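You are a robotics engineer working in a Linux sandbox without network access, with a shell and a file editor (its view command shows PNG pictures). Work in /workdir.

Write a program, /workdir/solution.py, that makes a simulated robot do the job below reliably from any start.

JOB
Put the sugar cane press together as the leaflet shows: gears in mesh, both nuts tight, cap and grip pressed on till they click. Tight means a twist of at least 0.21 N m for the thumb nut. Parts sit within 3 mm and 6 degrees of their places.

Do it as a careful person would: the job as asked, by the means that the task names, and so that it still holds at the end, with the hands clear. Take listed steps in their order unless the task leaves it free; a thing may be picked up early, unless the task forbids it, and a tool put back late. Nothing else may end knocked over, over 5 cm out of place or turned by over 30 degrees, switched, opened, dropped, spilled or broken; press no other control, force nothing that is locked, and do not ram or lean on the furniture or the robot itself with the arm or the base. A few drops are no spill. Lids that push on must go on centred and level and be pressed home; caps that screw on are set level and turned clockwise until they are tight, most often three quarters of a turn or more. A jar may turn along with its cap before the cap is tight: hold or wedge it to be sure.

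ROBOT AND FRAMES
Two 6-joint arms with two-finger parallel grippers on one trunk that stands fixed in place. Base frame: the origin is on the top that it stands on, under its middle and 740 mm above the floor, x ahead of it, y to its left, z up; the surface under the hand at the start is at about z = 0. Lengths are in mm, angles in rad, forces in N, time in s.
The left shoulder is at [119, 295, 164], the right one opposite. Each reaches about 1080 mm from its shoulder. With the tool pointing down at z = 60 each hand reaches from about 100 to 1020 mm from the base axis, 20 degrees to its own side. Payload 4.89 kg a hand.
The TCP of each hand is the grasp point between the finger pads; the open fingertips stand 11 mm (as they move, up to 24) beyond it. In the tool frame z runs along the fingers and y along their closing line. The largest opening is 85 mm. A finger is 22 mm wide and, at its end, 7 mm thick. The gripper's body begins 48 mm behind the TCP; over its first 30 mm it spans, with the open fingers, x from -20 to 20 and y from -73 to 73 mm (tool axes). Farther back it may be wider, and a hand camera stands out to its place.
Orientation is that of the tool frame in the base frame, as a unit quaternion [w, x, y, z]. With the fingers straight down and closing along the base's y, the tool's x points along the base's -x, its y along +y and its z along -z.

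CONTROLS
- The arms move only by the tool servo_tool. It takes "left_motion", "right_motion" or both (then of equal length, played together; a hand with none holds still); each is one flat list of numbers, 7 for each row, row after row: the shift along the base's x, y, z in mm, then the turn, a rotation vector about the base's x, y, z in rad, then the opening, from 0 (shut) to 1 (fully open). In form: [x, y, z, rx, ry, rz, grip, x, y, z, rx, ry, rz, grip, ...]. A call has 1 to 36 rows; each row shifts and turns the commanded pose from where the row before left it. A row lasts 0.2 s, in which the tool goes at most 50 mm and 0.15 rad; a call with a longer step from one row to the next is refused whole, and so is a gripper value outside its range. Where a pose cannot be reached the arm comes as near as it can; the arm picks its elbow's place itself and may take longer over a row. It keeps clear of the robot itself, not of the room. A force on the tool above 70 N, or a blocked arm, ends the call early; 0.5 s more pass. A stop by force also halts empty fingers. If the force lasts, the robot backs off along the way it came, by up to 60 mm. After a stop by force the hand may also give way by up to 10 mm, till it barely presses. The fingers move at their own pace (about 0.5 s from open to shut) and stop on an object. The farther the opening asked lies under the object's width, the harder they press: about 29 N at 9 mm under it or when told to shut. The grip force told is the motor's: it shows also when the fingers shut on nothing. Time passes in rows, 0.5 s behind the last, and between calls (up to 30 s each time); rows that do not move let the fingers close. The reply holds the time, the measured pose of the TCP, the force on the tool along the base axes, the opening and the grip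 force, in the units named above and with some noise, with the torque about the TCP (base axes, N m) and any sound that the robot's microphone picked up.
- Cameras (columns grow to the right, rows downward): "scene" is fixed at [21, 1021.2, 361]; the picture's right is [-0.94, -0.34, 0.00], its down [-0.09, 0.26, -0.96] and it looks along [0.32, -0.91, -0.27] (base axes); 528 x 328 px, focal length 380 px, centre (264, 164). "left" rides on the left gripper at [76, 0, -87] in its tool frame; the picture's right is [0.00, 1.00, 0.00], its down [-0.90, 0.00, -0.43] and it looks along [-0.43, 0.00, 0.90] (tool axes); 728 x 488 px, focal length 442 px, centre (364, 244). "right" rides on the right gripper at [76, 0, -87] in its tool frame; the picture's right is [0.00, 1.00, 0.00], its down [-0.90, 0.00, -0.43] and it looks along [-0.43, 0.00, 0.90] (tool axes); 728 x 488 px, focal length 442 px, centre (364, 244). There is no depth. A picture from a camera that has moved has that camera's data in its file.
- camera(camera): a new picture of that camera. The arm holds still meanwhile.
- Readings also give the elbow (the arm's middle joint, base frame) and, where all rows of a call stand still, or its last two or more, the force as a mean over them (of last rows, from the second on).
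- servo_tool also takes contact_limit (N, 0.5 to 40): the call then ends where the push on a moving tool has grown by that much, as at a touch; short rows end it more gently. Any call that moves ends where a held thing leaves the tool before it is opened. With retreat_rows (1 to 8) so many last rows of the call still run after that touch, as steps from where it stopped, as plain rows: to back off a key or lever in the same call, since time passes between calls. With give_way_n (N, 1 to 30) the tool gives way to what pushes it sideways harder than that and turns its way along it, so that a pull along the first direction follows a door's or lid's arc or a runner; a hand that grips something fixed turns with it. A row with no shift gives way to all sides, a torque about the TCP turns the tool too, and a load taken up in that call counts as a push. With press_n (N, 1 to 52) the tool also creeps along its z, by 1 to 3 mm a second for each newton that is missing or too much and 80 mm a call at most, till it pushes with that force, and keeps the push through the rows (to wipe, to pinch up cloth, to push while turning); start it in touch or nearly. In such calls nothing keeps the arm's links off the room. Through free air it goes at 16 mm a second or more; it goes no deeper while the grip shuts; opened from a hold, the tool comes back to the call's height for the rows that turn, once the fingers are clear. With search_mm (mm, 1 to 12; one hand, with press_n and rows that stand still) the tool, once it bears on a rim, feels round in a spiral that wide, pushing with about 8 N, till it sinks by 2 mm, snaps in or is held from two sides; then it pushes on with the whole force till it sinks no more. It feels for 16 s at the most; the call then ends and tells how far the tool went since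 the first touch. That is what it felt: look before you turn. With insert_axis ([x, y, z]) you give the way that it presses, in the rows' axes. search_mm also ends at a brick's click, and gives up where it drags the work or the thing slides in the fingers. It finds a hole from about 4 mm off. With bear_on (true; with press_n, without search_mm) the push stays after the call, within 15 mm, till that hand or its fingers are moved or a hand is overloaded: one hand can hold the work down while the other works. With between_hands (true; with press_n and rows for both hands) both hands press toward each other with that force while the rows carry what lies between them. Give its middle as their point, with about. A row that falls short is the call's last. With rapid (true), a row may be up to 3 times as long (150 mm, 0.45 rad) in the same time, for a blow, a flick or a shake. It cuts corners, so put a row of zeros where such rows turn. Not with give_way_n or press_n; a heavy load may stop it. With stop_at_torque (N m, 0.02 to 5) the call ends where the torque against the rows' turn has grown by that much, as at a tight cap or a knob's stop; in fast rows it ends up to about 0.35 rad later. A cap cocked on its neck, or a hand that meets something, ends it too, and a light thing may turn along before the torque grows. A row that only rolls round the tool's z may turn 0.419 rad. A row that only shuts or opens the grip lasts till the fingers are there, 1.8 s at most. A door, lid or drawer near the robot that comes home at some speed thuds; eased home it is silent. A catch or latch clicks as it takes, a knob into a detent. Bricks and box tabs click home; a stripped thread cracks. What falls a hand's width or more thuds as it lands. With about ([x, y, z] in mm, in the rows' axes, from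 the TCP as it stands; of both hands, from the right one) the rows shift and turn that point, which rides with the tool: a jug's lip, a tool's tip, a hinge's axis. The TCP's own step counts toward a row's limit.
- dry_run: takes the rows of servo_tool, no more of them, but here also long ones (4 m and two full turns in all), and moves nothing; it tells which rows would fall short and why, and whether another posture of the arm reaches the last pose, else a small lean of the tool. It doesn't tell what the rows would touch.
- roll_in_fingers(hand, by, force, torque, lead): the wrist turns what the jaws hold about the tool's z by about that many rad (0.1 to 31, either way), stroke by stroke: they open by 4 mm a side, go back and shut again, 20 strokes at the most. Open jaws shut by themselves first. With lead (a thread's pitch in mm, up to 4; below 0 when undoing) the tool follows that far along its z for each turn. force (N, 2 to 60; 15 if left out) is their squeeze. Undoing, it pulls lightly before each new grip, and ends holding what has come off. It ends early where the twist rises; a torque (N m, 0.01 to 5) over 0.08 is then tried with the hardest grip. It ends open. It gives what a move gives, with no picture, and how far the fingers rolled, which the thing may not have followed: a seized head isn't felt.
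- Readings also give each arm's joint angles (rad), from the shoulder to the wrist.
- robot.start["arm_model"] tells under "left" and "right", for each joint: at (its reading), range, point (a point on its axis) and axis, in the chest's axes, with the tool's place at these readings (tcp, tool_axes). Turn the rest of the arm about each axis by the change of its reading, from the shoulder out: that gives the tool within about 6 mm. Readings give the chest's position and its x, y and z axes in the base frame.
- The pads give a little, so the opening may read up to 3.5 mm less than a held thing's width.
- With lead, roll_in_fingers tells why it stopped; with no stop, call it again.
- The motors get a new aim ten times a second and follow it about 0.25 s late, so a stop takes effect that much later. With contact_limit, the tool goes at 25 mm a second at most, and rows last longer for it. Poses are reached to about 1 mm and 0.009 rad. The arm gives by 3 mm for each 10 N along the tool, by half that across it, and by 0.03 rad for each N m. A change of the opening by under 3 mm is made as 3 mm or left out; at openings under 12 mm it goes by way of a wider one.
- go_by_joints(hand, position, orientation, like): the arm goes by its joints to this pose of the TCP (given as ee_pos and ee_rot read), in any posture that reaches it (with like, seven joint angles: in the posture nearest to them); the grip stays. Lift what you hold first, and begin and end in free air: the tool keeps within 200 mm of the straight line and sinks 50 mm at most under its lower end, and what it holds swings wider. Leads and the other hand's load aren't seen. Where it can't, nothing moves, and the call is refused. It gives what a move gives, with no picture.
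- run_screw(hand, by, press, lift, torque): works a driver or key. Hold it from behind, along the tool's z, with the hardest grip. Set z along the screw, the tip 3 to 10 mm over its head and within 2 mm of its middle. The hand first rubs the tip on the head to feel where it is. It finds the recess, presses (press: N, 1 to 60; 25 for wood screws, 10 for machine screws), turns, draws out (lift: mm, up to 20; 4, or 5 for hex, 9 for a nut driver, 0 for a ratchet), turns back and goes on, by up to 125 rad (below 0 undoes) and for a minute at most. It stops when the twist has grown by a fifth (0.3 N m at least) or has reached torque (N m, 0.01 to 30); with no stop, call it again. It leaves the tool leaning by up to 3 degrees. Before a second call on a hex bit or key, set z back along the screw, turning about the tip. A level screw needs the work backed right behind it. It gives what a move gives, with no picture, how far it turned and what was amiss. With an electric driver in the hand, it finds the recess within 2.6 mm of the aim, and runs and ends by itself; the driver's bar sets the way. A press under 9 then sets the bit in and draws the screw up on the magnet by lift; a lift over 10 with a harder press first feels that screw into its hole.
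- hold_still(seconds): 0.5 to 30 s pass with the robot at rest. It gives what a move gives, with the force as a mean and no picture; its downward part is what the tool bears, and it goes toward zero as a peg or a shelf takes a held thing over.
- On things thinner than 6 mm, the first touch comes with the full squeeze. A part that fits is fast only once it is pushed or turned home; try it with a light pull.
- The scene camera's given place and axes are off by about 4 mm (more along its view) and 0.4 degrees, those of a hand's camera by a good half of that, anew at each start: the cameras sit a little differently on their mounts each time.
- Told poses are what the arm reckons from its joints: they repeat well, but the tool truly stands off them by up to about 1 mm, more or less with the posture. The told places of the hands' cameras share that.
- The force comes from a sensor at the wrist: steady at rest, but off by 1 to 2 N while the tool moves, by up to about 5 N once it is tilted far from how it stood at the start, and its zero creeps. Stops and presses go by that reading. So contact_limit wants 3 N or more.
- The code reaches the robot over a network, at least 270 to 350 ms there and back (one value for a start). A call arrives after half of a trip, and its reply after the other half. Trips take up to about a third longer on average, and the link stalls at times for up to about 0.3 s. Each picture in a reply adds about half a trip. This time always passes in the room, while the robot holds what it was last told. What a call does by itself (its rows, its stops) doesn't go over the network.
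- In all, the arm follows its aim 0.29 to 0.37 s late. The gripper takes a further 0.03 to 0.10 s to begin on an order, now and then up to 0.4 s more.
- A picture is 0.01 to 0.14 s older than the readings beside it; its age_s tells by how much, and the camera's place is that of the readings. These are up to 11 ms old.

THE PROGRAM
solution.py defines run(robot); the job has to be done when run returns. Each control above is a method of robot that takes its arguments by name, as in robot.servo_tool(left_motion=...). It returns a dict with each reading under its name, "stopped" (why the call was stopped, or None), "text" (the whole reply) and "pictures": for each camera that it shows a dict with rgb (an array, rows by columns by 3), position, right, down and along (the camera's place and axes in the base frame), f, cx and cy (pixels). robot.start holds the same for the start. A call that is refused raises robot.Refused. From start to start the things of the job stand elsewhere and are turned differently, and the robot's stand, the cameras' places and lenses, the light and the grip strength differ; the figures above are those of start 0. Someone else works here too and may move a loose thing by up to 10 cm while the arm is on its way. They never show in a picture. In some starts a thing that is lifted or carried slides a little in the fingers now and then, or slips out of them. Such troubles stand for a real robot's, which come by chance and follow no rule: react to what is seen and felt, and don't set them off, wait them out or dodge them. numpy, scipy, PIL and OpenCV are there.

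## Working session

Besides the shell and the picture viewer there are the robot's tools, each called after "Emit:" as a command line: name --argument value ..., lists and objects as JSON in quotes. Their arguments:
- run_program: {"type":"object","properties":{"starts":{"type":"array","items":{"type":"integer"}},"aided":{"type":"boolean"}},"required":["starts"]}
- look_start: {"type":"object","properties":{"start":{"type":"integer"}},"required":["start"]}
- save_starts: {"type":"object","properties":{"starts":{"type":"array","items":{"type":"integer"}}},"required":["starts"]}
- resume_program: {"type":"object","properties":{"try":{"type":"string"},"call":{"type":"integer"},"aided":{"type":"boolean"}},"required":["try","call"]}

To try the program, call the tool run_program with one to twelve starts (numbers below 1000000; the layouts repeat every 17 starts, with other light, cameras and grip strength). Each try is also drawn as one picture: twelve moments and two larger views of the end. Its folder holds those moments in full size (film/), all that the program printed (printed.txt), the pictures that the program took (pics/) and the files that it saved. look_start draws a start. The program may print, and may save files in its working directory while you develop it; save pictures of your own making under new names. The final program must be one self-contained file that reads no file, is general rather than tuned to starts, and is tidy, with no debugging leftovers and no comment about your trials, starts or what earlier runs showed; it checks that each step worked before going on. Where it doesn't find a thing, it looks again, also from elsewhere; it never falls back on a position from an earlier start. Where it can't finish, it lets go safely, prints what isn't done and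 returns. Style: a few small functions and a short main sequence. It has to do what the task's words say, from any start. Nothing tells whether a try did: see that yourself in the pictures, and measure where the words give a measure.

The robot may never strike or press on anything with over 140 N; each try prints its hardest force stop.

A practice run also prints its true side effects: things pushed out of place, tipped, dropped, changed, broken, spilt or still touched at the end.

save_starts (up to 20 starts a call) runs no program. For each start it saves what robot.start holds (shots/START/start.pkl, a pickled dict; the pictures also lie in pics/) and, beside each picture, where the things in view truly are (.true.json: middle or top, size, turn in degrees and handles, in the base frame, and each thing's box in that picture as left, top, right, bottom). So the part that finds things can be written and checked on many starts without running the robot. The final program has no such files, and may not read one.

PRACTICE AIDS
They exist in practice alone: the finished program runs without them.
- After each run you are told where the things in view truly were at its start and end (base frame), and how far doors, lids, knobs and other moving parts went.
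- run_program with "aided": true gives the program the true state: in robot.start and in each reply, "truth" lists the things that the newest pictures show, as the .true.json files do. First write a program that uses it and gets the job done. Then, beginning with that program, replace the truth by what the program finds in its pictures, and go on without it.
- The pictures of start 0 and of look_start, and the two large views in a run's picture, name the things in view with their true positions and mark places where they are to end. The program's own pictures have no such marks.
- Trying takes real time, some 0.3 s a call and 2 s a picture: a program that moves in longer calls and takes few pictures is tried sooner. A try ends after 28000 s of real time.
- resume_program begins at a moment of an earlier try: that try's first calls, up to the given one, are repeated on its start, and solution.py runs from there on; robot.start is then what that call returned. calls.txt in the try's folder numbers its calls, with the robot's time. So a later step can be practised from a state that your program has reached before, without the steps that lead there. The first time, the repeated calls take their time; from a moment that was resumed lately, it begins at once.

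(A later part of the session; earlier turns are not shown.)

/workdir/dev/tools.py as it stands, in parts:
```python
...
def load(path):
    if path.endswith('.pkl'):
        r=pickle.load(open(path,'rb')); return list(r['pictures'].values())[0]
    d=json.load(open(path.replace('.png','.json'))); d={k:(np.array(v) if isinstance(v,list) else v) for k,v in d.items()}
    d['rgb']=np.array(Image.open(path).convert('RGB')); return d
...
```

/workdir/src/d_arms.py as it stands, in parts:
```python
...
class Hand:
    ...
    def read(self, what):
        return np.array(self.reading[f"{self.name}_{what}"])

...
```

```bash
cd /workdir && cat src/f_handling.py src/g_steps.py; cat dev/build.py dev/spy.py dev/main1.py
```

```text
# ---------------------------------------------------------------- handling

PAD = 8.0       # from the fingertips back to the point on which a part is held
SLACK = 14.0    # how much wider than a part the fingers open
ROUND = np.arange(24) * PI / 12
ACROSS = np.array([0, PI])


@dataclass
class Hold:
    """How a standing part is held: its width, the height of the fingertips, turns about its z, places along its x."""
    width: float
    tips: float
    turns: np.ndarray
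    places: tuple = (0,)


HOLDS = {"pan": Hold(58.4, 2.5, ACROSS, (-29, 29)), "side roller": Hold(14, 87, ROUND), "drive roller": Hold(14, 87, ROUND),
         "spacer": Hold(20, 62, ROUND), "plate": Hold(50, 2.5, ACROSS), "bushing": Hold(29, 8, ROUND),
         "washer": Hold(24, -3, ROUND), "nut": Hold(27.6, 3, ROUND), "gear": Hold(53.3, 3, ROUND[1::2]),
         "crank": Hold(29, 2.5, ACROSS, (16,)), "grip": Hold(25, 35, ROUND), "cap": Hold(20.6, 3, ROUND)}


@dataclass
class Move:
    """A hand, the part that it takes, the tool's pose in that part's frame, its width there, and where it is to go."""
    hand: Hand
    part: Thing
    grasp: np.ndarray
    width: float
    goal: np.ndarray


def lowest_tip(tool, width):
    return min(apply(tool, corners_of(*b))[:, 2].min() for b in hand_boxes(round(width))[[0, 3]])


def grasps(part, leans):
    """Tool poses that hold a part where it is, with its width there."""
    shape = part.shape
    hold = HOLDS[part.kind] if part.upright else Hold(2 * shape.high[1], shape.skin[:, 2].mean() - PAD, ACROSS)
    for x, turn, lean in itertools.product(hold.places, hold.turns, leans):
        spot = at(*apply(part.pose, (x, 0, hold.tips + PAD)), yaw_of(part.pose, 1) - PI / 2 + turn)
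        tool = spot @ pose(turn=lean * Y) @ DOWN @ at(z=PAD - tip_reach(hold.width))
        yield at(z=max(0.0, 2.5 - lowest_tip(tool, hold.width))) @ tool, hold.width


def plan(bench, parts, goals_for, leans):
    """The roomiest way to take one of the parts to one of its goals that the arm can follow, or None."""
    options, eases = [], {}

    def ease(hand, tool, width):
        key = (hand.name, part, *np.round(tool[:3].ravel(), 2))
        if key not in eases:
            least = (room(hand, tool, width + SLACK, obstacles) / (1.5, 6, 8)).min() * (tool[2, 2] < -0.45)
            eases[key] = min(least, 5) - 0.1 * abs(hand.posture(tool)[5]) - 3 * (1 + tool[2, 2]) if least > 1 else -np.inf
        return eases[key]

    for part, hand in itertools.product(parts, bench.hands):
        obstacles = bench.obstacles(but=part)
        for tool, width in grasps(part, leans):
            grasp = inverse(part.pose) @ tool
            if hand.side * tool[1, 3] > -170 and ease(hand, tool, width) > -np.inf:
                for goal in goals_for(hand):
                    both = ease(hand, tool, width), ease(hand, at(z=10) @ goal @ grasp, width)
                    options.append((min(both) + 0.3 * sum(both) + hand.side * tool[1, 3] / 2000, Move(hand, part, grasp, width, goal)))
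    for score, move in sorted(options, key=lambda option: -option[0])[:25]:
        if score > -np.inf:
            bench.use(move.hand)
            start, end = move.part.pose @ move.grasp, move.goal @ move.grasp
            if move.hand.reaches(bench.route(move.hand, move.hand.tool, start) + bench.route(move.hand, start, end)):
                return move


def pick(bench, move):
    """Take a part, having looked at it from near by."""
    hand, part = move.hand, move.part
    hand.open_to(move.width + SLACK)
    above = at(z=part.skin[:, 2].max() + 22 - lowest_tip(part.pose @ move.grasp, move.width))
    views = [bench.look_from(hand, above @ part.pose @ move.grasp)]
    for stop, shift in ((above, 4.0), (np.eye(4), 0.0)):
        seen, clear = locate(part, views, bench.things, shift, 0.02 * shift * (part.kind[-6:] != "roller" or not part.upright))
        if clear < 0.33:
            raise Trouble(f"the {part.kind} is not where it was")
        part.pose = seen.pose
        hand.settle(stop @ part.pose @ move.grasp)
        if stop is above:
            if hand.move(part.pose @ move.grasp, contact_limit=8):
                raise Trouble(f"the fingers met something beside the {part.kind}")
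            views.append(hand.look())
    hand.open_to(0)
    if not -4.5 < hand.opening - move.width < 2:
        raise Trouble(f"the fingers missed the {part.kind}")
    bench.loose.remove(part)
    inside = inverse(hand.tool) @ part.pose
    hand.load = Thing(part.kind, at(y=-apply(inside, apply(move.grasp, (0, 0, tip_reach(move.width) - PAD)))[1]) @ inside)


def check_load(bench, hand):
    """See how the part sits in the fingers now."""
    view = hand.look()
    pads = view.tool @ at(z=tip_reach(hand.opening) - PAD)
    held = Thing(hand.load.kind, view.tool @ hand.load.pose)
    held.pose = align(held, [view], pads, (3, 0.5, 0.3, 0.01, 0.05, 0.02), bench.built, (6, 4, 3, 2))[0]
    if evidence(held, [view], bench.built).mean() < 0.3:
        raise Trouble(f"the {held.kind} has slipped")
    hand.load = Thing(held.kind, inverse(view.tool) @ held.pose)
    return view


def carry(bench, hand, goal):
    """Bring the held part over its goal, just clear of what stands there."""
    skin, obstacles = Thing(hand.load.kind, goal).skin, bench.obstacles()
    under = cKDTree(skin[:, :2]).query(obstacles[:, :2], distance_upper_bound=8)[0] < 8
    above = at(z=obstacles[under, 2].max(initial=0) + 14 - skin[:, 2].min())
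    bench.travel(hand, above @ goal @ inverse(hand.load.pose))
    return above


def let_go(hand):
    kind, place = hand.load.kind, hand.held.pose
    hand.open_to(hand.opening + 2 + SLACK)
    hand.load = None
    hand.rise(Thing(kind, place).skin[:, 2].max() + 22 - lowest_tip(hand.tool, hand.opening), contact_limit=10)


def free_spots(bench, kind):
    """Poses in which a part could stand on an empty patch of the table."""
    obstacles = cKDTree(bench.obstacles()[:, :2])
    grid = np.mgrid[230:560:15, -400:400:15].reshape(2, -1).T
    grid = grid[np.min([np.hypot(*(grid - hand.shoulder[:2]).T) for hand in bench.hands], axis=0) > 320]
    space = np.minimum(obstacles.query(grid)[0], 170)
    spots = [grid[np.argmax(space * region)] for region in (grid[:, 1] > 0, grid[:, 1] < 0, abs(grid[:, 1]) < 150)]
    return [at(*spot, 0, yaw) @ resting(kind) for spot in spots for yaw in ROUND[::2]]


def fetch(bench, parts):
    """Stand one of the parts, which lie or are hard to get at, on an open patch of the table."""
    goals = free_spots(bench, parts[0].kind)
    move = plan(bench, parts, lambda hand: goals, np.arange(-4, 5) * PI / 12)
    if not move:
        raise Trouble(f"there is no room to take the {parts[0].kind}")
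    hand = move.hand
    pick(bench, move)
    carry(bench, hand, move.goal)
    check_load(bench, hand)
    hand.move(at(z=4) @ move.goal @ inverse(hand.load.pose), contact_limit=4)
    hand.rise(-10, contact_limit=4)
    bench.loose.append(Thing(hand.load.kind, move.goal))
    let_go(hand)


# ---------------------------------------------------------------- the leaflet's steps

@dataclass
class Step:
    """A part's seat in the base's frame, the height at which its close fit begins, and how far it may drop there."""
    kind: str
    x: float
    z: float
    entry: float
    drop: float = 0.0
    yaw: float = 0.0

    def seat(self, hand):
        return hand.base @ at(self.x, 0, self.z, self.yaw)

    def goals(self, hand):
        period = 0 if "roller" in self.kind else SHAPES[self.kind].period
        return [self.seat(hand) @ at(yaw=yaw) for yaw in (np.arange(0, 2 * PI - 0.01, period) if period else ROUND)]


STEPS = [Step("pan", 0, 30, 44.3),
         Step("side roller", -48, 33, 44.3), Step("drive roller", 0, 33, 44.3), Step("side roller", 48, 33, 44.3),
         *[Step("spacer", x, 30, 144) for x in RODS],
         Step("plate", 0, 119, 144),
         *[Step("bushing", x, 119, 133, drop=2) for x in AXES],
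         *[Step("washer", x, 129, 144, drop=3) for x in RODS],
         *[Step("nut", x, 131, 144) for x in RODS],
         Step("gear", -48, 133, 149, yaw=PI / 12), Step("gear", 48, 133, 149, yaw=PI / 12), Step("gear", 0, 133, 158),
         Step("crank", 0, 147, 158),
         Step("grip", THROW, 157, 187), Step("cap", 0, 158, 167)]


def take(bench, step):
    """Get the step's part into a hand so that it can be put in its place."""
    for _ in range(3):
        parts = [thing for thing in bench.loose if thing.kind == step.kind]
        if not parts:
            raise Trouble(f"no {step.kind} was found")
        move = plan(bench, [part for part in parts if part.upright], step.goals, [0])
        if move:
            pick(bench, move)
            return move
        fetch(bench, parts)
    raise Trouble(f"the {step.kind} is hard to get at")


def slide_on(hand, goal, step):
    """Lower the held part onto its seat, feeling for the fit where it sticks."""
    tool = goal @ inverse(hand.load.pose)
    entry = at(z=step.entry - step.z + 2.5) @ tool
    hand.move(entry, contact_limit=6)
    hand.settle(entry, [hand.load.pose[:3, 3]])
    for _ in range(3):
        hand.rise(tool[2, 3] - 3 - hand.tool[2, 3], contact_limit=7)
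        print("   above seat", hand.held.pose[:3, 3] - goal[:3, 3])
        if hand.tool[2, 3] - tool[2, 3] < step.drop + 2:
            return
        hand.follow([hand.tool], press_n=10, search_mm=4)
    raise Trouble(f"the {step.kind} does not go into its place")


def install(bench, step):
    move = take(bench, step)
    hand = move.hand
    carry(bench, hand, move.goal)
    check_load(bench, hand)
    slide_on(hand, move.goal, step)
    let_go(hand)
    part, clear = locate(Thing(step.kind, move.goal), [hand.look()], bench.built, shift=2, turn=0.02, rise=1)
    bench.built.append(Thing(step.kind, move.goal))
"""python3 dev/build.py [dev main file [last step [state file]]] -> solution.py"""
import sys,glob,base64,pickle
src=''.join(open(f).read() for f in sorted(glob.glob('/workdir/src/*.py')))
if len(sys.argv)>1:
    src+='\n\n'+open('/workdir/dev/draw.py').read()+'\n'+open('/workdir/dev/spy.py').read()
    src+='\n'+open(f'/workdir/dev/{sys.argv[1]}').read()
    src+=f'\nLAST={sys.argv[2] if len(sys.argv)>2 else 99}\nSTATE=None\n'
    if len(sys.argv)>3:
        b=open(sys.argv[3],'rb').read(); src+=f'STATE={base64.b64encode(b)!r}\nARM_MODEL={pickle.load(open("/workdir/shots/0/start.pkl","rb"))["arm_model"]!r}\n'; print('resume at call',pickle.loads(b)['n'])
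open('/workdir/solution.py','w').write(src); compile(src,'solution.py','exec'); print(len(src.splitlines()),'lines')
import sys, pickle, time, traceback
from PIL import Image
np.set_printoptions(precision=2,suppress=True,linewidth=200)
class Spy:
    """logs calls, keeps pictures and the newest truth"""
    def __init__(s,robot):
        s.r=robot; s.start=robot.start; s.Refused=robot.Refused; s.n=0; s.pics=[]; s.truth=robot.start.get('truth'); s.keep=False; s.last=robot.start
    def __getattr__(s,name):
        f=getattr(s.r,name)
        def call(**k):
            r=f(**k); s.n+=1
            if name=='camera':
                s.truth=r.get('truth')
                if s.keep: s.pics.append(dict(hand=k['camera'],pic=r['pictures'][k['camera']],truth=s.truth,reading={a:b for a,b in s.last.items() if a not in('pictures','truth')}))
            elif name=='dry_run':
                if 'every row is in reach' not in r['text']: print(f'   #{s.n} dry_run:',r['text'][:300])
            else:
                s.last=r
                h=k.get('hand') or ('left' if 'left_motion' in k else 'right')
                opts={a:b for a,b in k.items() if not a.endswith('_motion')}
                extra=[l for l in r['text'].splitlines() if l.split(':')[0] not in r and l.strip()]
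                if VERBOSE or r['stopped'] or set(opts)-{'contact_limit'} or extra:
                    print(f"   #{s.n} t={r['time_s']} {name} {h} {opts} pos={r[h+'_ee_pos']} F={r[h+'_ft_force']} M={r[h+'_moment']} open={r[h+'_opening']} | {r['stopped']} | {extra}")
            return r
        return call
VERBOSE=False
def start_log(): sys.stdout=open('log.txt','w',buffering=1)
import base64, zlib, os
SHOTS=[]
def shot(views,things,others=(),label=''):
    for v in views[-1:]:
        try: SHOTS.append(draw(v,things,300,others,pad=18,label=f'{ROBOT.n} '+label))
        except Exception as e: print('shot failed',e)
def flush_shots():
    for k in range(0,len(SHOTS),24):
        o=np.zeros((4*300,6*300,3),np.uint8)
        for j,i in enumerate(SHOTS[k:k+24]): o[j//6*300:j//6*300+i.shape[0],j%6*300:j%6*300+i.shape[1]]=i[:300,:300]
        Image.fromarray(o[:300*(-(-len(SHOTS[k:k+24])//6))]).save(f'shots{k//24}.png')
NAME={'juice pan':'pan','top plate':'plate','spacer tube':'spacer','bronze bushing':'bushing','gear wheel':'gear','thumb nut':'nut','press crank':'crank','crank grip':'grip','shaft cap':'cap','roller holder':'holder','parts board':'rack'}
def true_of(t):
    c=[u for u in (ROBOT.truth or []) if NAME.get(u['name'],u['name'])==t.kind]
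    if not c: return ''
    u=min(c,key=lambda u:np.linalg.norm(t.middle-u['centre'])); return f"true {u['centre']} yaw {u['yaw']} tilt {u.get('tilt')}"
def describe(t): return f"{t.kind} mid {t.middle} yaw {np.degrees(yaw_of(t.pose)):.1f} tilt {np.degrees(np.arccos(min(1,t.pose[2,2]))):.1f}"
def hook(name,after):
    f=globals()[name]
    def g(*a,**k):
        r=f(*a,**k); after(r,*a,**k); return r
    globals()[name]=g
def caller(): return sys._getframe(3).f_code.co_name
def on_locate(r,thing,views,others=(),*a,**k):
    if caller() in ('find','calibrate'): return
    print(f'  #{ROBOT.n} locate[{caller()}] {describe(r[0])} moved {r[0].middle-thing.middle} clear {r[1]:.2f}',true_of(r[0])); shot(views,[r[0]],[o for o in neighbours(thing,others)],f'{caller()} {r[1]:.2f}')
def on_align(r,thing,views,frame,doubt,others=(),*a,**k):
    if caller() in ('locate','calibrate'): return
    t=Thing(thing.kind,r[0]); c=evidence(t,views,others).mean(); d=inverse(frame)@r[0]@inverse(thing.pose)@frame
    print(f'  #{ROBOT.n} align[{caller()}] {describe(t)} shift {d[:3,3]} turn {np.degrees(turn_between(np.eye(4),d))} clear {c:.2f}',true_of(t)); shot(views,[t],others,f'{caller()} {c:.2f}')
def on_plan(r,bench,parts,*a):
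    if r is None: print('  plan: none',[describe(p) for p in parts]); return
    A,B=r.part.pose@r.grasp,r.goal@r.grasp; o=bench.obstacles(but=r.part)
    print(f'  #{ROBOT.n} plan {r.hand.name} {describe(r.part)} from {r.hand.posture(A)} room {room(r.hand,A,r.width+SLACK,o)} to {B[:3,3]} {r.hand.posture(B)[3:]} room {room(r.hand,at(z=10)@B,r.width+SLACK,o)}')
hook('locate',on_locate); hook('align',on_align); hook('plan',on_plan)
def save_state(bench,k):
    st=dict(k=k,n=ROBOT.n,**{g:[(t.kind,t.pose) for t in getattr(bench,g)] for g in('fixed','built','loose')},hands=[(h.correction,h.mount,h.base,h.grip) for h in bench.hands])
    pickle.dump(st,open(f'state{k}.pkl','wb')); print(f'== state {k} at call {ROBOT.n} t={ROBOT.last["time_s"]}')
def load_state(bench,st):
    for g in('fixed','built','loose'): setattr(bench,g,[Thing(*t) for t in st[g]])
    for h,(c,m,b,g) in zip(bench.hands,st['hands']): h.correction,h.mounts,h.base,h.grip=c,[m]*10,b,g
    ROBOT.n=st['n']
def run(robot):
    global ROBOT
    start_log(); ROBOT=robot=Spy(robot); robot.keep=True
    if STATE: robot.start.setdefault('arm_model',ARM_MODEL)
    bench=Bench(robot); first=0
    try:
        if STATE:
            st=pickle.loads(base64.b64decode(STATE)); load_state(bench,st); first=st['k']
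        else:
            bench.get_bearings()
            for t in bench.loose: print(describe(t))
            robot.pics=[]
        for k,step in list(enumerate(STEPS))[first:LAST]:
            save_state(bench,k); print('STEP',k,step)
            install(bench,step)
        save_state(bench,LAST)
    except Exception: traceback.print_exc(file=sys.stdout)
    flush_shots(); pickle.dump(robot.pics,open('pics.pkl','wb'))
```

View /workdir/runs/013_start1/shots0.png

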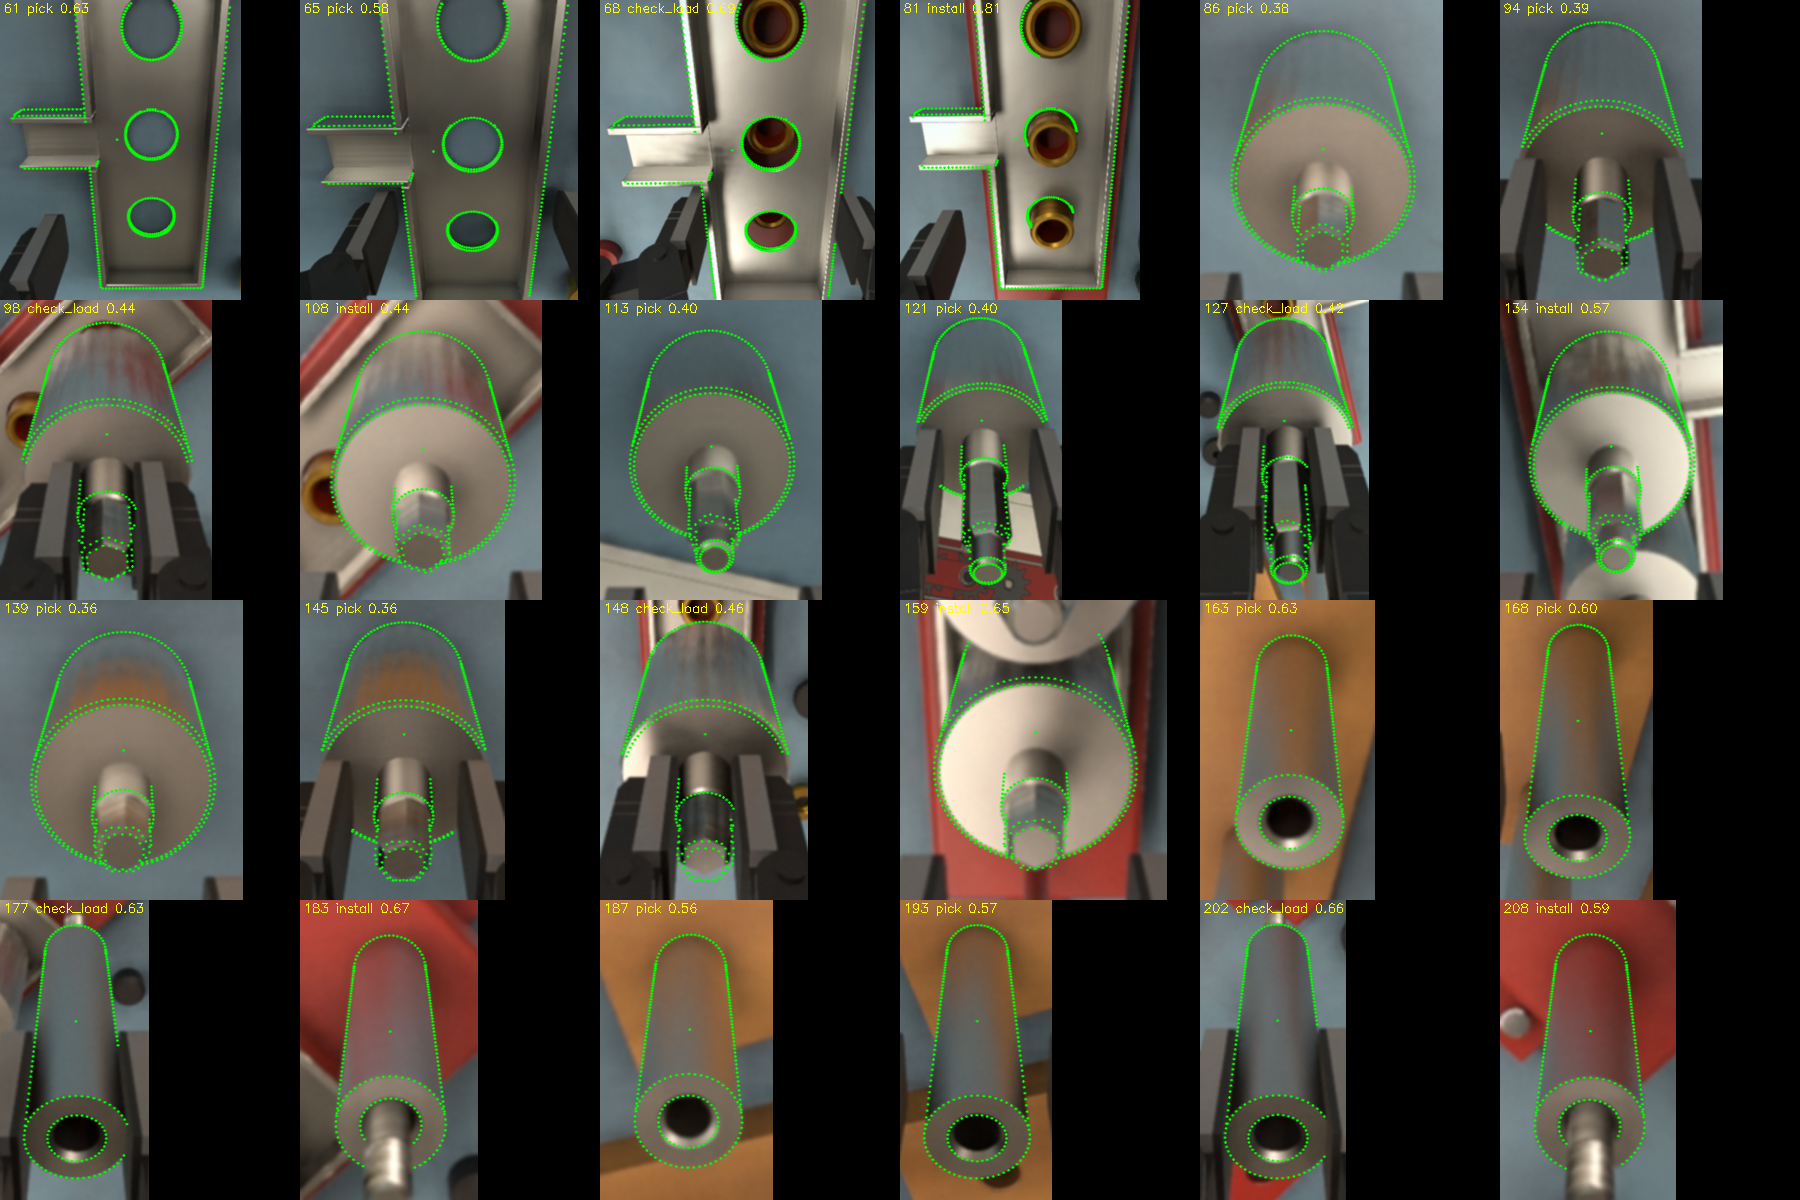

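```bash
cd /workdir && ls runs/013_start1 && cat dev/draw.py dev/data.py dev/offline.py && cat runs/013_start1/log.txt | cut -c1-260 | tail -45
```

```text
calls.txt
film
film.png
log.txt
pics
pics.pkl
printed.txt
shots0.png
shots1.png
solution.py
state0.pkl
state1.pkl
state2.pkl
state3.pkl
state4.pkl
state5.pkl
state6.pkl
state7.pkl
def draw(view,things,size=330,others=(),pad=14,label='',dots=True):
    uv=np.vstack([view.project(apply(t.pose,view.edges_of(t,[o for o in others if o is not t])[0])) for t in things]+[view.project(things[0].middle)[None]])
    lo=np.clip(uv.min(0)-pad,0,view.size-20).astype(int); hi=np.maximum((uv.max(0)+pad).astype(int),lo+20)
    crop=np.uint8(np.clip(view.image[lo[1]:hi[1],lo[0]:hi[0]],0,255)); k=min(size/max(crop.shape[:2]),6)
    im=cv2.resize(crop,None,fx=k,fy=k,interpolation=cv2.INTER_CUBIC)
    for u in uv if dots else []: cv2.circle(im,tuple(np.round(((u-lo+.5)*k-.5)*16).astype(int)),11,(0,255,0),-1,cv2.LINE_AA,4)
    if label: cv2.putText(im,label,(3,12),0,.42,(255,255,0),1)
    return im
exec(open('/workdir/dev/offline.py').read())
def data(s):
    S=pickle.load(open(glob.glob(f'/workdir/runs/01[12]_start{s}/survey.pkl')[0],'rb'))
    hs={n:Hand(FakeRobot(),n) for n in('left','right')}; views=[]; truth=[]
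    for v in S:
        h=hs[v['hand']]; h.reading=v['reading']; w=View(v['pic'],h); h.mounts.append(inverse(h.tool)@w.told); views.append(w)
        for t in v['truth']:
            if not any(u['name']==t['name'] and np.linalg.norm(np.subtract(u['centre'],t['centre']))<3 for u in truth): truth.append(t)
    return hs,views,truth
def world(s):
    hs,views,truth=data(s); K,C=pickle.load(open(f'/workdir/dev/world{s}.pkl','rb'))
    for n in hs: hs[n].correction=C[n]
    return hs,views,truth,[Thing(k.replace('arm base','post'),T) for k,T in K]
import sys; sys.path.insert(0,'/workdir/dev')
from tools import *
import time
for f in sorted(glob.glob('/workdir/src/*.py')): exec(compile(open(f).read(),f,'exec'))
np.set_printoptions(precision=2,suppress=True,linewidth=170)
class FakeRobot:
    start=pickle.load(open('/workdir/shots/0/start.pkl','rb'))
    def dry_run(s,**k): return {'text':'every row is in reach'}
def H(name='left'):
    h=Hand(FakeRobot(),name); h.mounts=[pose((75.6,0,-86.6),np.array([[0,1,0],[-.9031,0,-.4295],[-.4295,0,.9031]]).T)]; return h
exec(open('/workdir/dev/draw.py').read())
   above seat [-0.3  -0.35 -1.81]
  #108 locate[install] side roller mid [380.98  -2.45  89.65] yaw -66.6 tilt 0.0 moved [ 0.17 -0.02 -1.35] clear 0.44 true [380.0, -2.0, 90.0] yaw -9.0 tilt 0
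== state 2 at call 108 t=280.9
STEP 2 Step(kind='drive roller', x=0, z=33, entry=44.3, drop=0.0, yaw=0.0)
  #110 plan right drive roller mid [ 542.27 -189.73   67.  ] yaw 0.0 tilt 0.0 from [534.42   0.45 111.51   0.     0.    -0.07] room [ 30.   30.  121.8] to [379.89 -48.56 144.51] [ 0.    0.   -0.72] room [ 18.39  30.   104.68]
  #113 locate[pick] drive roller mid [ 541.1  -189.58   67.  ] yaw 0.0 tilt 0.0 moved [-1.17  0.15  0.  ] clear 0.40 true [541.0, -191.0, 67.0] yaw 145.0 tilt 0
  #121 locate[pick] drive roller mid [ 541.21 -189.44   67.  ] yaw 0.0 tilt 0.0 moved [0.11 0.13 0.  ] clear 0.40 true [541.0, -191.0, 67.0] yaw 145.0 tilt 0
  #127 align[check_load] drive roller mid [378.96 -47.21 198.3 ] yaw 52.5 tilt 1.2 shift [-0.67  0.78  0.01] turn [-0.58 -0.96  7.07] clear 0.42 true [380.0, -49.0, 198.0] yaw -156.0 tilt 0
   above seat [-0.89  0.56 -0.92]
  #134 locate[install] drive roller mid [379.34 -48.76  99.64] yaw 80.3 tilt 0.0 moved [-0.55 -0.2  -0.36] clear 0.57 true [380.0, -50.0, 99.0] yaw -149.0 tilt 0
== state 3 at call 134 t=335.9
STEP 3 Step(kind='side roller', x=48, z=33, entry=44.3, drop=0.0, yaw=0.0)
  #136 plan left side roller mid [578.76 260.29  58.  ] yaw 0.0 tilt 0.0 from [542.79  -0.3  111.51   0.     0.    -0.05] room [ 30.    30.   119.31] to [380.75 -98.43 144.51] [-0.   -0.    0.78] room [23.45 30.   89.11]
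  #139 locate[pick] side roller mid [578.91 260.18  58.  ] yaw 0.0 tilt 0.0 moved [ 0.15 -0.11  0.  ] clear 0.36 true [578.0, 261.0, 58.0] yaw 145.0 tilt 0
  #145 locate[pick] side roller mid [578.93 260.45  58.  ] yaw 0.0 tilt 0.0 moved [0.03 0.27 0.  ] clear 0.36 true [578.0, 261.0, 58.0] yaw 145.0 tilt 0
  #148 align[check_load] side roller mid [ 382.05 -100.04  188.17] yaw -90.2 tilt 0.5 shift [-1.42  0.43  0.57] turn [ 0.12 -0.51  0.25] clear 0.46 true [382.0, -98.0, 188.0] yaw 59.0 tilt 1
   above seat [-0.32 -0.78 -0.77]
  #159 locate[install] side roller mid [380.46 -98.87  90.27] yaw -81.8 tilt 0.0 moved [-0.29 -0.44 -0.73] clear 0.65 true [380.0, -98.0, 90.0] yaw 61.0 tilt 0
== state 4 at call 159 t=388.6
STEP 4 Step(kind='spacer', x=-118.0, z=30, entry=144, drop=0.0, yaw=0.0)
  #160 plan left spacer mid [413.97 268.8   52.5 ] yaw 0.0 tilt 0.0 from [384.91  -0.4   94.33   0.    -0.     1.26] room [30.   30.   99.47] to [380.85  67.57 116.33] [ 0.   -0.    0.24] room [13.04 13.08 75.36]
  #163 locate[pick] spacer mid [413.92 268.08  52.5 ] yaw 0.0 tilt 0.0 moved [-0.06 -0.73  0.  ] clear 0.63 true [413.0, 269.0, 52.0] yaw -87.0 tilt 0
  #168 locate[pick] spacer mid [414.02 268.09  52.5 ] yaw 0.0 tilt 0.0 moved [0.11 0.02 0.  ] clear 0.60 true [413.0, 269.0, 52.0] yaw -87.0 tilt 0
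  #177 align[check_load] spacer mid [381.12  67.45 201.96] yaw 29.5 tilt 0.6 shift [-0.4   0.5   0.29] turn [ 0.63 -0.1   0.24] clear 0.63 true [380.0, 68.0, 202.0] yaw -57.0 tilt 0
   #180 t=430.8 servo_tool left {'contact_limit': 7} pos=[381.3, 66.4, 117.0] F=[-0.3, 0.9, 1.1] M=[-0.15, -0.05, 0.03] open=20.0 | stopped in row 4 (left hand): the force on the tool changed by as much as was asked; the commanded pose now lies on the row's li
   above seat [ 0.54 -0.6  -0.08]
  #183 locate[install] spacer mid [380.71  67.99  75.2 ] yaw 30.0 tilt 0.0 moved [-0.14  0.42  0.7 ] clear 0.67 true [380.0, 69.0, 74.0] yaw -56.0 tilt 0
== state 5 at call 183 t=435.6
STEP 5 Step(kind='spacer', x=118.0, z=30, entry=144, drop=0.0, yaw=0.0)
  #184 plan left spacer mid [417.43 208.9   52.5 ] yaw 0.0 tilt 0.0 from [415.11  -0.53  94.33   0.    -0.     0.06] room [ 30.    30.   123.67] to [ 380.71 -168.43  116.33] [ 0.   -0.   -0.08] room [13.04 13.08 75.34]
  #187 locate[pick] spacer mid [417.56 208.53  52.5 ] yaw 0.0 tilt 0.0 moved [ 0.14 -0.37  0.  ] clear 0.56 true [416.0, 209.0, 52.0] yaw -87.0 tilt 0
  #193 locate[pick] spacer mid [417.31 208.73  52.5 ] yaw 0.0 tilt 0.0 moved [-0.25  0.2   0.  ] clear 0.57 true [416.0, 209.0, 52.0] yaw -87.0 tilt 0
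  #202 align[check_load] spacer mid [ 381.45 -168.22  202.34] yaw -30.1 tilt 0.3 shift [-0.1   0.54  0.09] turn [ 0.14 -0.13  0.4 ] clear 0.66 true [381.0, -167.0, 202.0] yaw -117.0 tilt 0
   above seat [-0.41 -0.8   0.01]
  #208 locate[install] spacer mid [ 380.06 -168.69   74.8 ] yaw -30.0 tilt 0.0 moved [-0.65 -0.26  0.3 ] clear 0.59 true [380.0, -168.0, 74.0] yaw -117.0 tilt 0
== state 6 at call 208 t=483.6
STEP 6 Step(kind='plate', x=0, z=119, entry=144, drop=0.0, yaw=0.0)
  #210 plan right plate mid [ 549.82 -392.95    5.  ] yaw 97.9 tilt 0.0 from [490.57   0.06  23.43   0.    -0.     1.21] room [ 30.    30.   137.18] to [379.89 -48.56 142.43] [ 0.    0.   -0.98] room [20.53 29.99 78.44]
  #213 locate[pick] plate mid [ 550.34 -393.85    5.  ] yaw 97.9 tilt 0.0 moved [ 0.52 -0.9   0.  ] clear 0.73 true [550.0, -395.0, 5.0] yaw -82.0 tilt 0
  #216 locate[pick] plate mid [ 550.2 -393.9    5. ] yaw 97.9 tilt 0.0 moved [-0.14 -0.05  0.  ] clear 0.70 true [550.0, -395.0, 5.0] yaw -82.0 tilt 0
  #219 align[check_load] plate mid [378.71 -47.62 185.46] yaw -90.4 tilt 0.9 shift [-0.31  1.18 -0.38] turn [-0.35 -0.57 -0.02] clear 0.62 true [380.0, -49.0, 185.0] yaw 90.0 tilt 0
   #226 t=529.5 servo_tool right {'contact_limit': 7} pos=[380.1, -49.1, 142.4] F=[0.6, 0.1, -1.9] M=[-0.11, 0.11, 0.02] open=50.0 | stopped in row 2 (right hand): the force on the tool changed by as much as was asked; the commanded pose now lies on the row's 
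   above seat [-0.81 -0.26  0.06]
  #229 locate[install] plate mid [379.35 -49.31 123.56] yaw -90.2 tilt 0.0 moved [-0.54 -0.75 -0.44] clear 0.72 true [381.0, -50.0, 124.0] yaw 90.0 tilt 0
== state 7 at call 229 t=533.4
```

```bash
cd /workdir && sed -i 's/Step("side roller", -48, 33, 44.3), Step("drive roller", 0, 33, 44.3), Step("side roller", 48, 33, 44.3)/Step("side roller", -48, 32, 44.3), Step("drive roller", 0, 32, 44.3), Step("side roller", 48, 32, 44.3)/' src/g_steps.py && sed -i 's/(3, 0.5, 0.3, 0.01, 0.05, 0.02), bench.built/(3, 0, 1, 0, 0.05, 0.01, 0.5, 0, 0, 0, 0, 0), bench.built/' src/f_handling.py && sed -i 's/{r\[.stopped.\]} | {extra}/{(r["stopped"] or "")[:STOPLEN]} | {extra}/; s/^VERBOSE=False/VERBOSE=False; STOPLEN=300/' dev/spy.py && python3 - <<'E'
import re
s=open('/workdir/dev/spy.py').read()
s=s.replace('''{(r["stopped"] or "")[:STOPLEN]}''','''{brief(r['stopped'])}''')
s+='''
def brief(t):
    if not t: return ''
    if 'changed by as much as was asked' in t: return 'touch'
    return t[:400]
'''
open('/workdir/dev/spy.py','w').write(s)
E
python3 dev/build.py main1.py 12 runs/013_start1/state7.pkl
```

```text
resume at call 229
1143 lines
```

Emit:
resume_program --try "013_start1" --call 229 --aided true

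```text
start 1: the program ran to its end; ended at 556 s after 9 calls; force stops 0; side effects: none; picture: runs/014_start1/film.png
truly, at the start (base frame, mm): juice pan middle [372.0, -337.0, 8.0], turned 2.0 degrees; side roller middle [407.0, 462.0, 58.0], turned 68.0 degrees; drive roller middle [541.0, -191.0, 67.0], turned 145.0 degrees; side roller middle [578.0, 261.0, 58.0], turned 145.0 degrees; spacer tube middle [413.0, 269.0, 52.0], turned -87.0 degrees; spacer tube middle [416.0, 209.0, 52.0], turned -87.0 degrees; top plate middle [550.0, -395.0, 5.0], turned -82.0 degrees; bronze bushing middle [455.0, -253.0, 7.0], turned 133.0 degrees; bronze bushing middle [363.0, -252.0, 7.0], turned -85.0 degrees; bronze bushing middle [155.0, -338.0, 7.0], turned -147.0 degrees; gear wheel middle [510.0, -77.0, 7.0], turned -97.0 degrees; press crank middle [201.0, -196.0, 20.0], turned 30.0 degrees; thumb nut middle [472.0, 76.0, 7.0], turned 131.0 degrees; thumb nut middle [456.0, -169.0, 7.0], turned 174.0 degrees; crank grip middle [359.0, -481.0, 13.0], turned 177.0 degrees; shaft cap middle [464.0, 28.0, 8.0], turned -166.0 degrees
truly, at the end (base frame, mm): juice pan middle [363.0, -49.0, 38.0], turned -90.0 degrees; side roller middle [380.0, -2.0, 90.0], turned -9.0 degrees; drive roller middle [380.0, -50.0, 99.0], turned -149.0 degrees; side roller middle [380.0, -98.0, 90.0], turned 61.0 degrees; spacer tube middle [380.0, 69.0, 74.0], turned -56.0 degrees; spacer tube middle [380.0, -168.0, 74.0], turned -117.0 degrees; top plate middle [381.0, -50.0, 124.0], turned 90.0 degrees; bronze bushing middle [456.0, -290.0, 7.0], turned -137.0 degrees; bronze bushing middle [363.0, -252.0, 7.0], turned -85.0 degrees; bronze bushing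 middle [155.0, -338.0, 7.0], turned -147.0 degrees; gear wheel middle [510.0, -77.0, 7.0], turned -97.0 degrees; press crank middle [201.0, -196.0, 20.0], turned 30.0 degrees; thumb nut middle [472.0, 76.0, 7.0], turned 131.0 degrees; thumb nut middle [456.0, -169.0, 7.0], turned 174.0 degrees; crank grip middle [359.0, -481.0, 13.0], turned 177.0 degrees; shaft cap middle [464.0, 28.0, 8.0], turned -166.0 degrees
```

```bash
cd /workdir && cat runs/014_start1/log.txt | cut -c1-300; tail -12 runs/014_start1/calls.txt | cut -c1-200
```

```text
== state 7 at call 229 t=533.8
STEP 7 Step(kind='bushing', x=-48.0, z=119, entry=133, drop=2, yaw=0.0)
  #230 plan right bushing mid [ 453.77 -251.84    7.  ] yaw 0.0 tilt 0.0 from [428.17   0.4   31.75   0.     0.     0.09] room [30.   29.74 50.99] to [380.05  -0.56 150.75] [ 0.    0.   -0.91] room [ 9.64 30.   94.33]
  #233 locate[pick] bushing mid [ 454.83 -250.91    7.  ] yaw 0.0 tilt 0.0 moved [1.06 0.93 0.  ] clear 0.70 true [455.0, -253.0, 7.0] yaw 133.0 tilt 0
  #236 locate[pick] bushing mid [ 455.04 -250.93    7.  ] yaw 0.0 tilt 0.0 moved [ 0.21 -0.01  0.  ] clear 0.71 true [455.0, -253.0, 7.0] yaw 133.0 tilt 0
   #238 t=555.7 servo_tool right {} pos=[455.3, -251.4, 200.6] F=[0.3, -0.3, 0.2] M=[0.04, 0.04, -0.02] open=0.0 | stopped in row 5 (right hand): the held thing left the tool; the commanded pose is now the measured one | []
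Traceback (most recent call last):
  File "solution.py", line 1135, in run
    install(bench,step)
    ~~~~~~~^^^^^^^^^^^^
  File "solution.py", line 1029, in install
    carry(bench, hand, move.goal)
    ~~~~~^^^^^^^^^^^^^^^^^^^^^^^^
  File "solution.py", line 928, in carry
    bench.travel(hand, above @ goal @ inverse(hand.load.pose))
    ~~~~~~~~~~~~^^^^^^^^^^^^^^^^^^^^^^^^^^^^^^^^^^^^^^^^^^^^^^
  File "solution.py", line 738, in travel
    raise Trouble(f"the {hand.name} hand did not get where it was sent ({stopped or 'out of reach'})")
<run_path>.Trouble: the right hand did not get where it was sent (stopped in row 5 (right hand): the held thing left the tool; the commanded pose is now the measured one)
227 531.1 s servo_tool
228 533.4 s servo_tool
229 533.8 s camera
230 538.7 s dry_run
231 540.4 s servo_tool
232 546.0 s servo_tool
233 546.4 s camera
234 548.3 s servo_tool
235 550.6 s servo_tool
236 550.9 s camera
237 553.0 s servo_tool
238 555.7 s servo_tool
```

View /workdir/runs/014_start1/shots0.png

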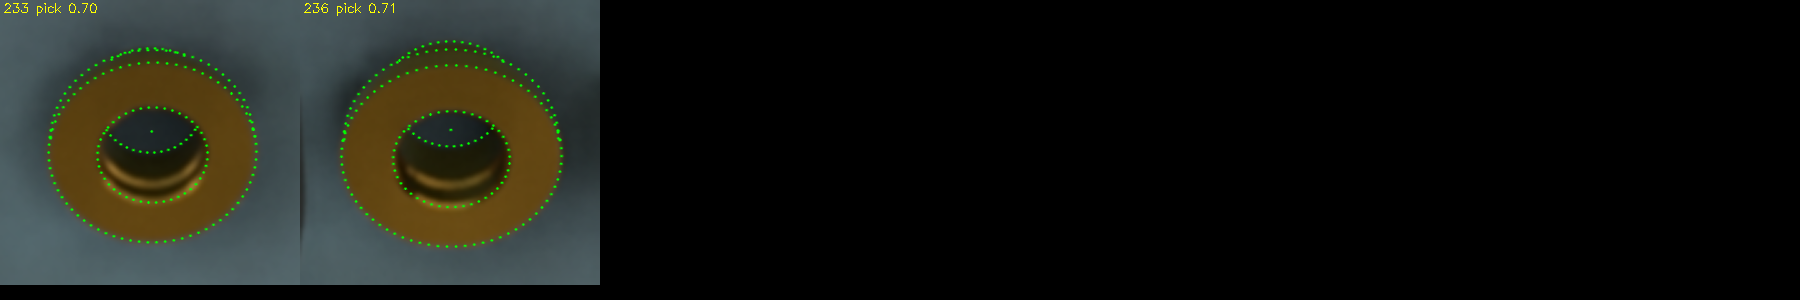

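View /workdir/runs/014_start1/film.png

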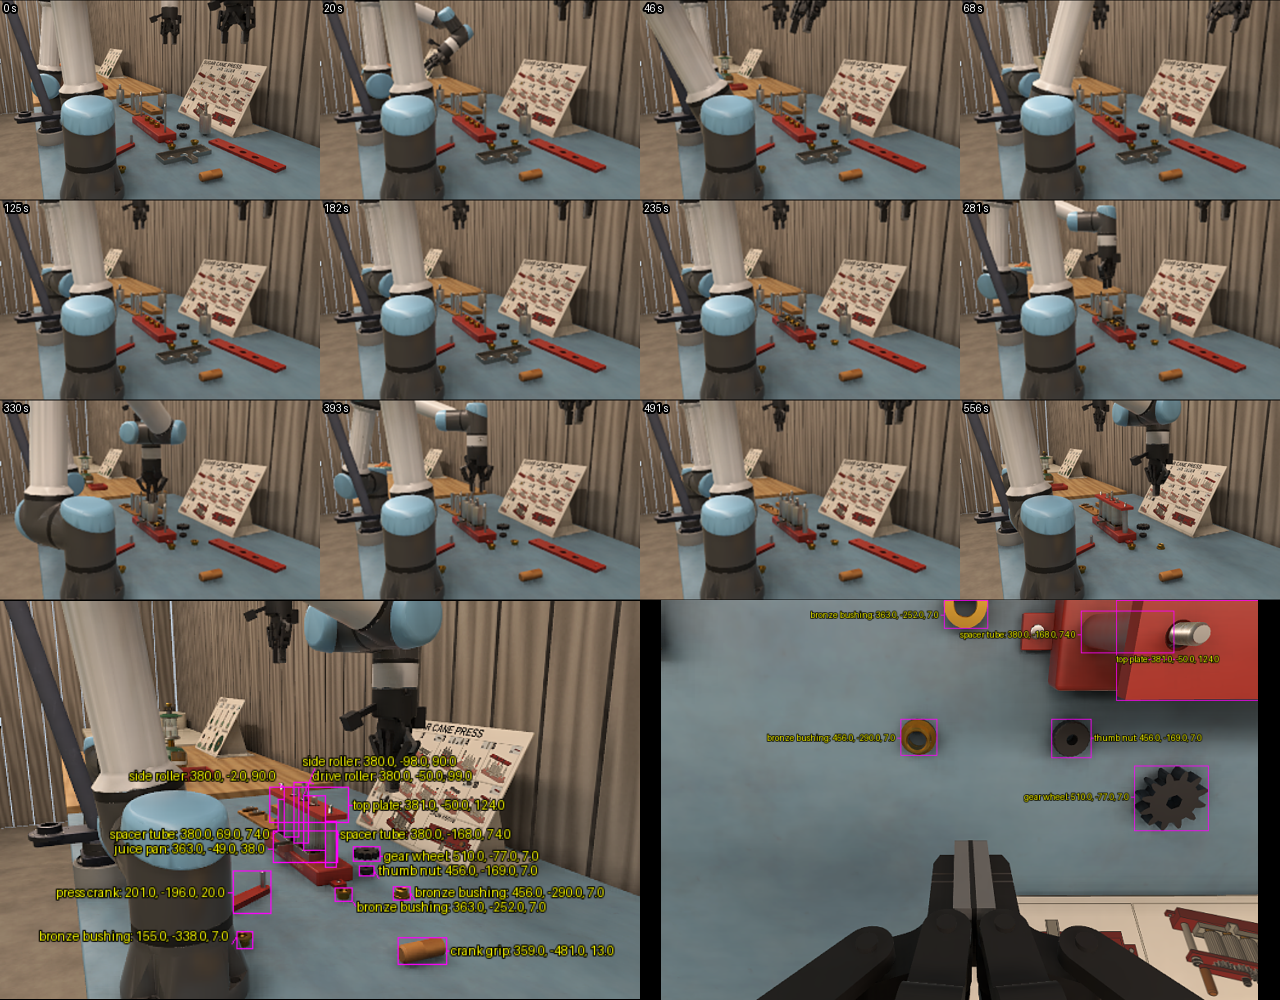

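```bash
cd /workdir && ls runs/014_start1/film runs/014_start1/pics | head -40; cat runs/014_start1/printed.txt
```

```text
runs/014_start1/film:
00_0s.png
01_20s.png
02_46s.png
03_68s.png
04_125s.png
05_182s.png
06_235s.png
07_281s.png
08_330s.png
09_393s.png
10_491s.png
11_556s.png

runs/014_start1/pics:
264_right.json
264_right.png
268_right.json
268_right.png
272_right.json
272_right.png
```

```bash
cd /workdir && python3 -c "
from PIL import Image
im=Image.open('runs/014_start1/film.png').crop((860,580,1060,780)).resize((800,800),Image.BICUBIC); im.save('pics/m.png')
import pickle
P=pickle.load(open('runs/014_start1/pics.pkl','rb'))
for p in P: print(p['reading']['right_ee_pos'],p['reading']['right_opening'],p['truth'][:3])
"
```

```text
[453.4, -251.2, 59.5] 42.9 [{'name': 'juice pan', 'centre': [363.0, -49.0, 38.0], 'size': [176.0, 91.0, 15.0], 'yaw': -90.0, 'tilt': 0, 'foot_top_z': [30.0, 45.0]}, {'name': 'side roller', 'centre': [380.0, -2.0, 90.0], 'size': [46.0, 46.0, 116.0], 'yaw': -9.0, 'tilt': 0, 'foot_top_z': [32.0, 148.0]}, {'name': 'drive roller', 'centre': [380.0, -50.0, 99.0], 'size': [46.0, 46.0, 134.0], 'yaw': -149.0, 'tilt': 0, 'foot_top_z': [32.0, 166.0]}]
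[455.1, -251.0, 31.8] 42.9 [{'name': 'juice pan', 'centre': [363.0, -49.0, 38.0], 'size': [176.0, 91.0, 15.0], 'yaw': -90.0, 'tilt': 0, 'foot_top_z': [30.0, 45.0]}, {'name': 'side roller', 'centre': [380.0, -2.0, 90.0], 'size': [46.0, 46.0, 116.0], 'yaw': -9.0, 'tilt': 0, 'foot_top_z': [32.0, 148.0]}, {'name': 'drive roller', 'centre': [380.0, -50.0, 99.0], 'size': [46.0, 46.0, 134.0], 'yaw': -149.0, 'tilt': 0, 'foot_top_z': [32.0, 166.0]}]
```

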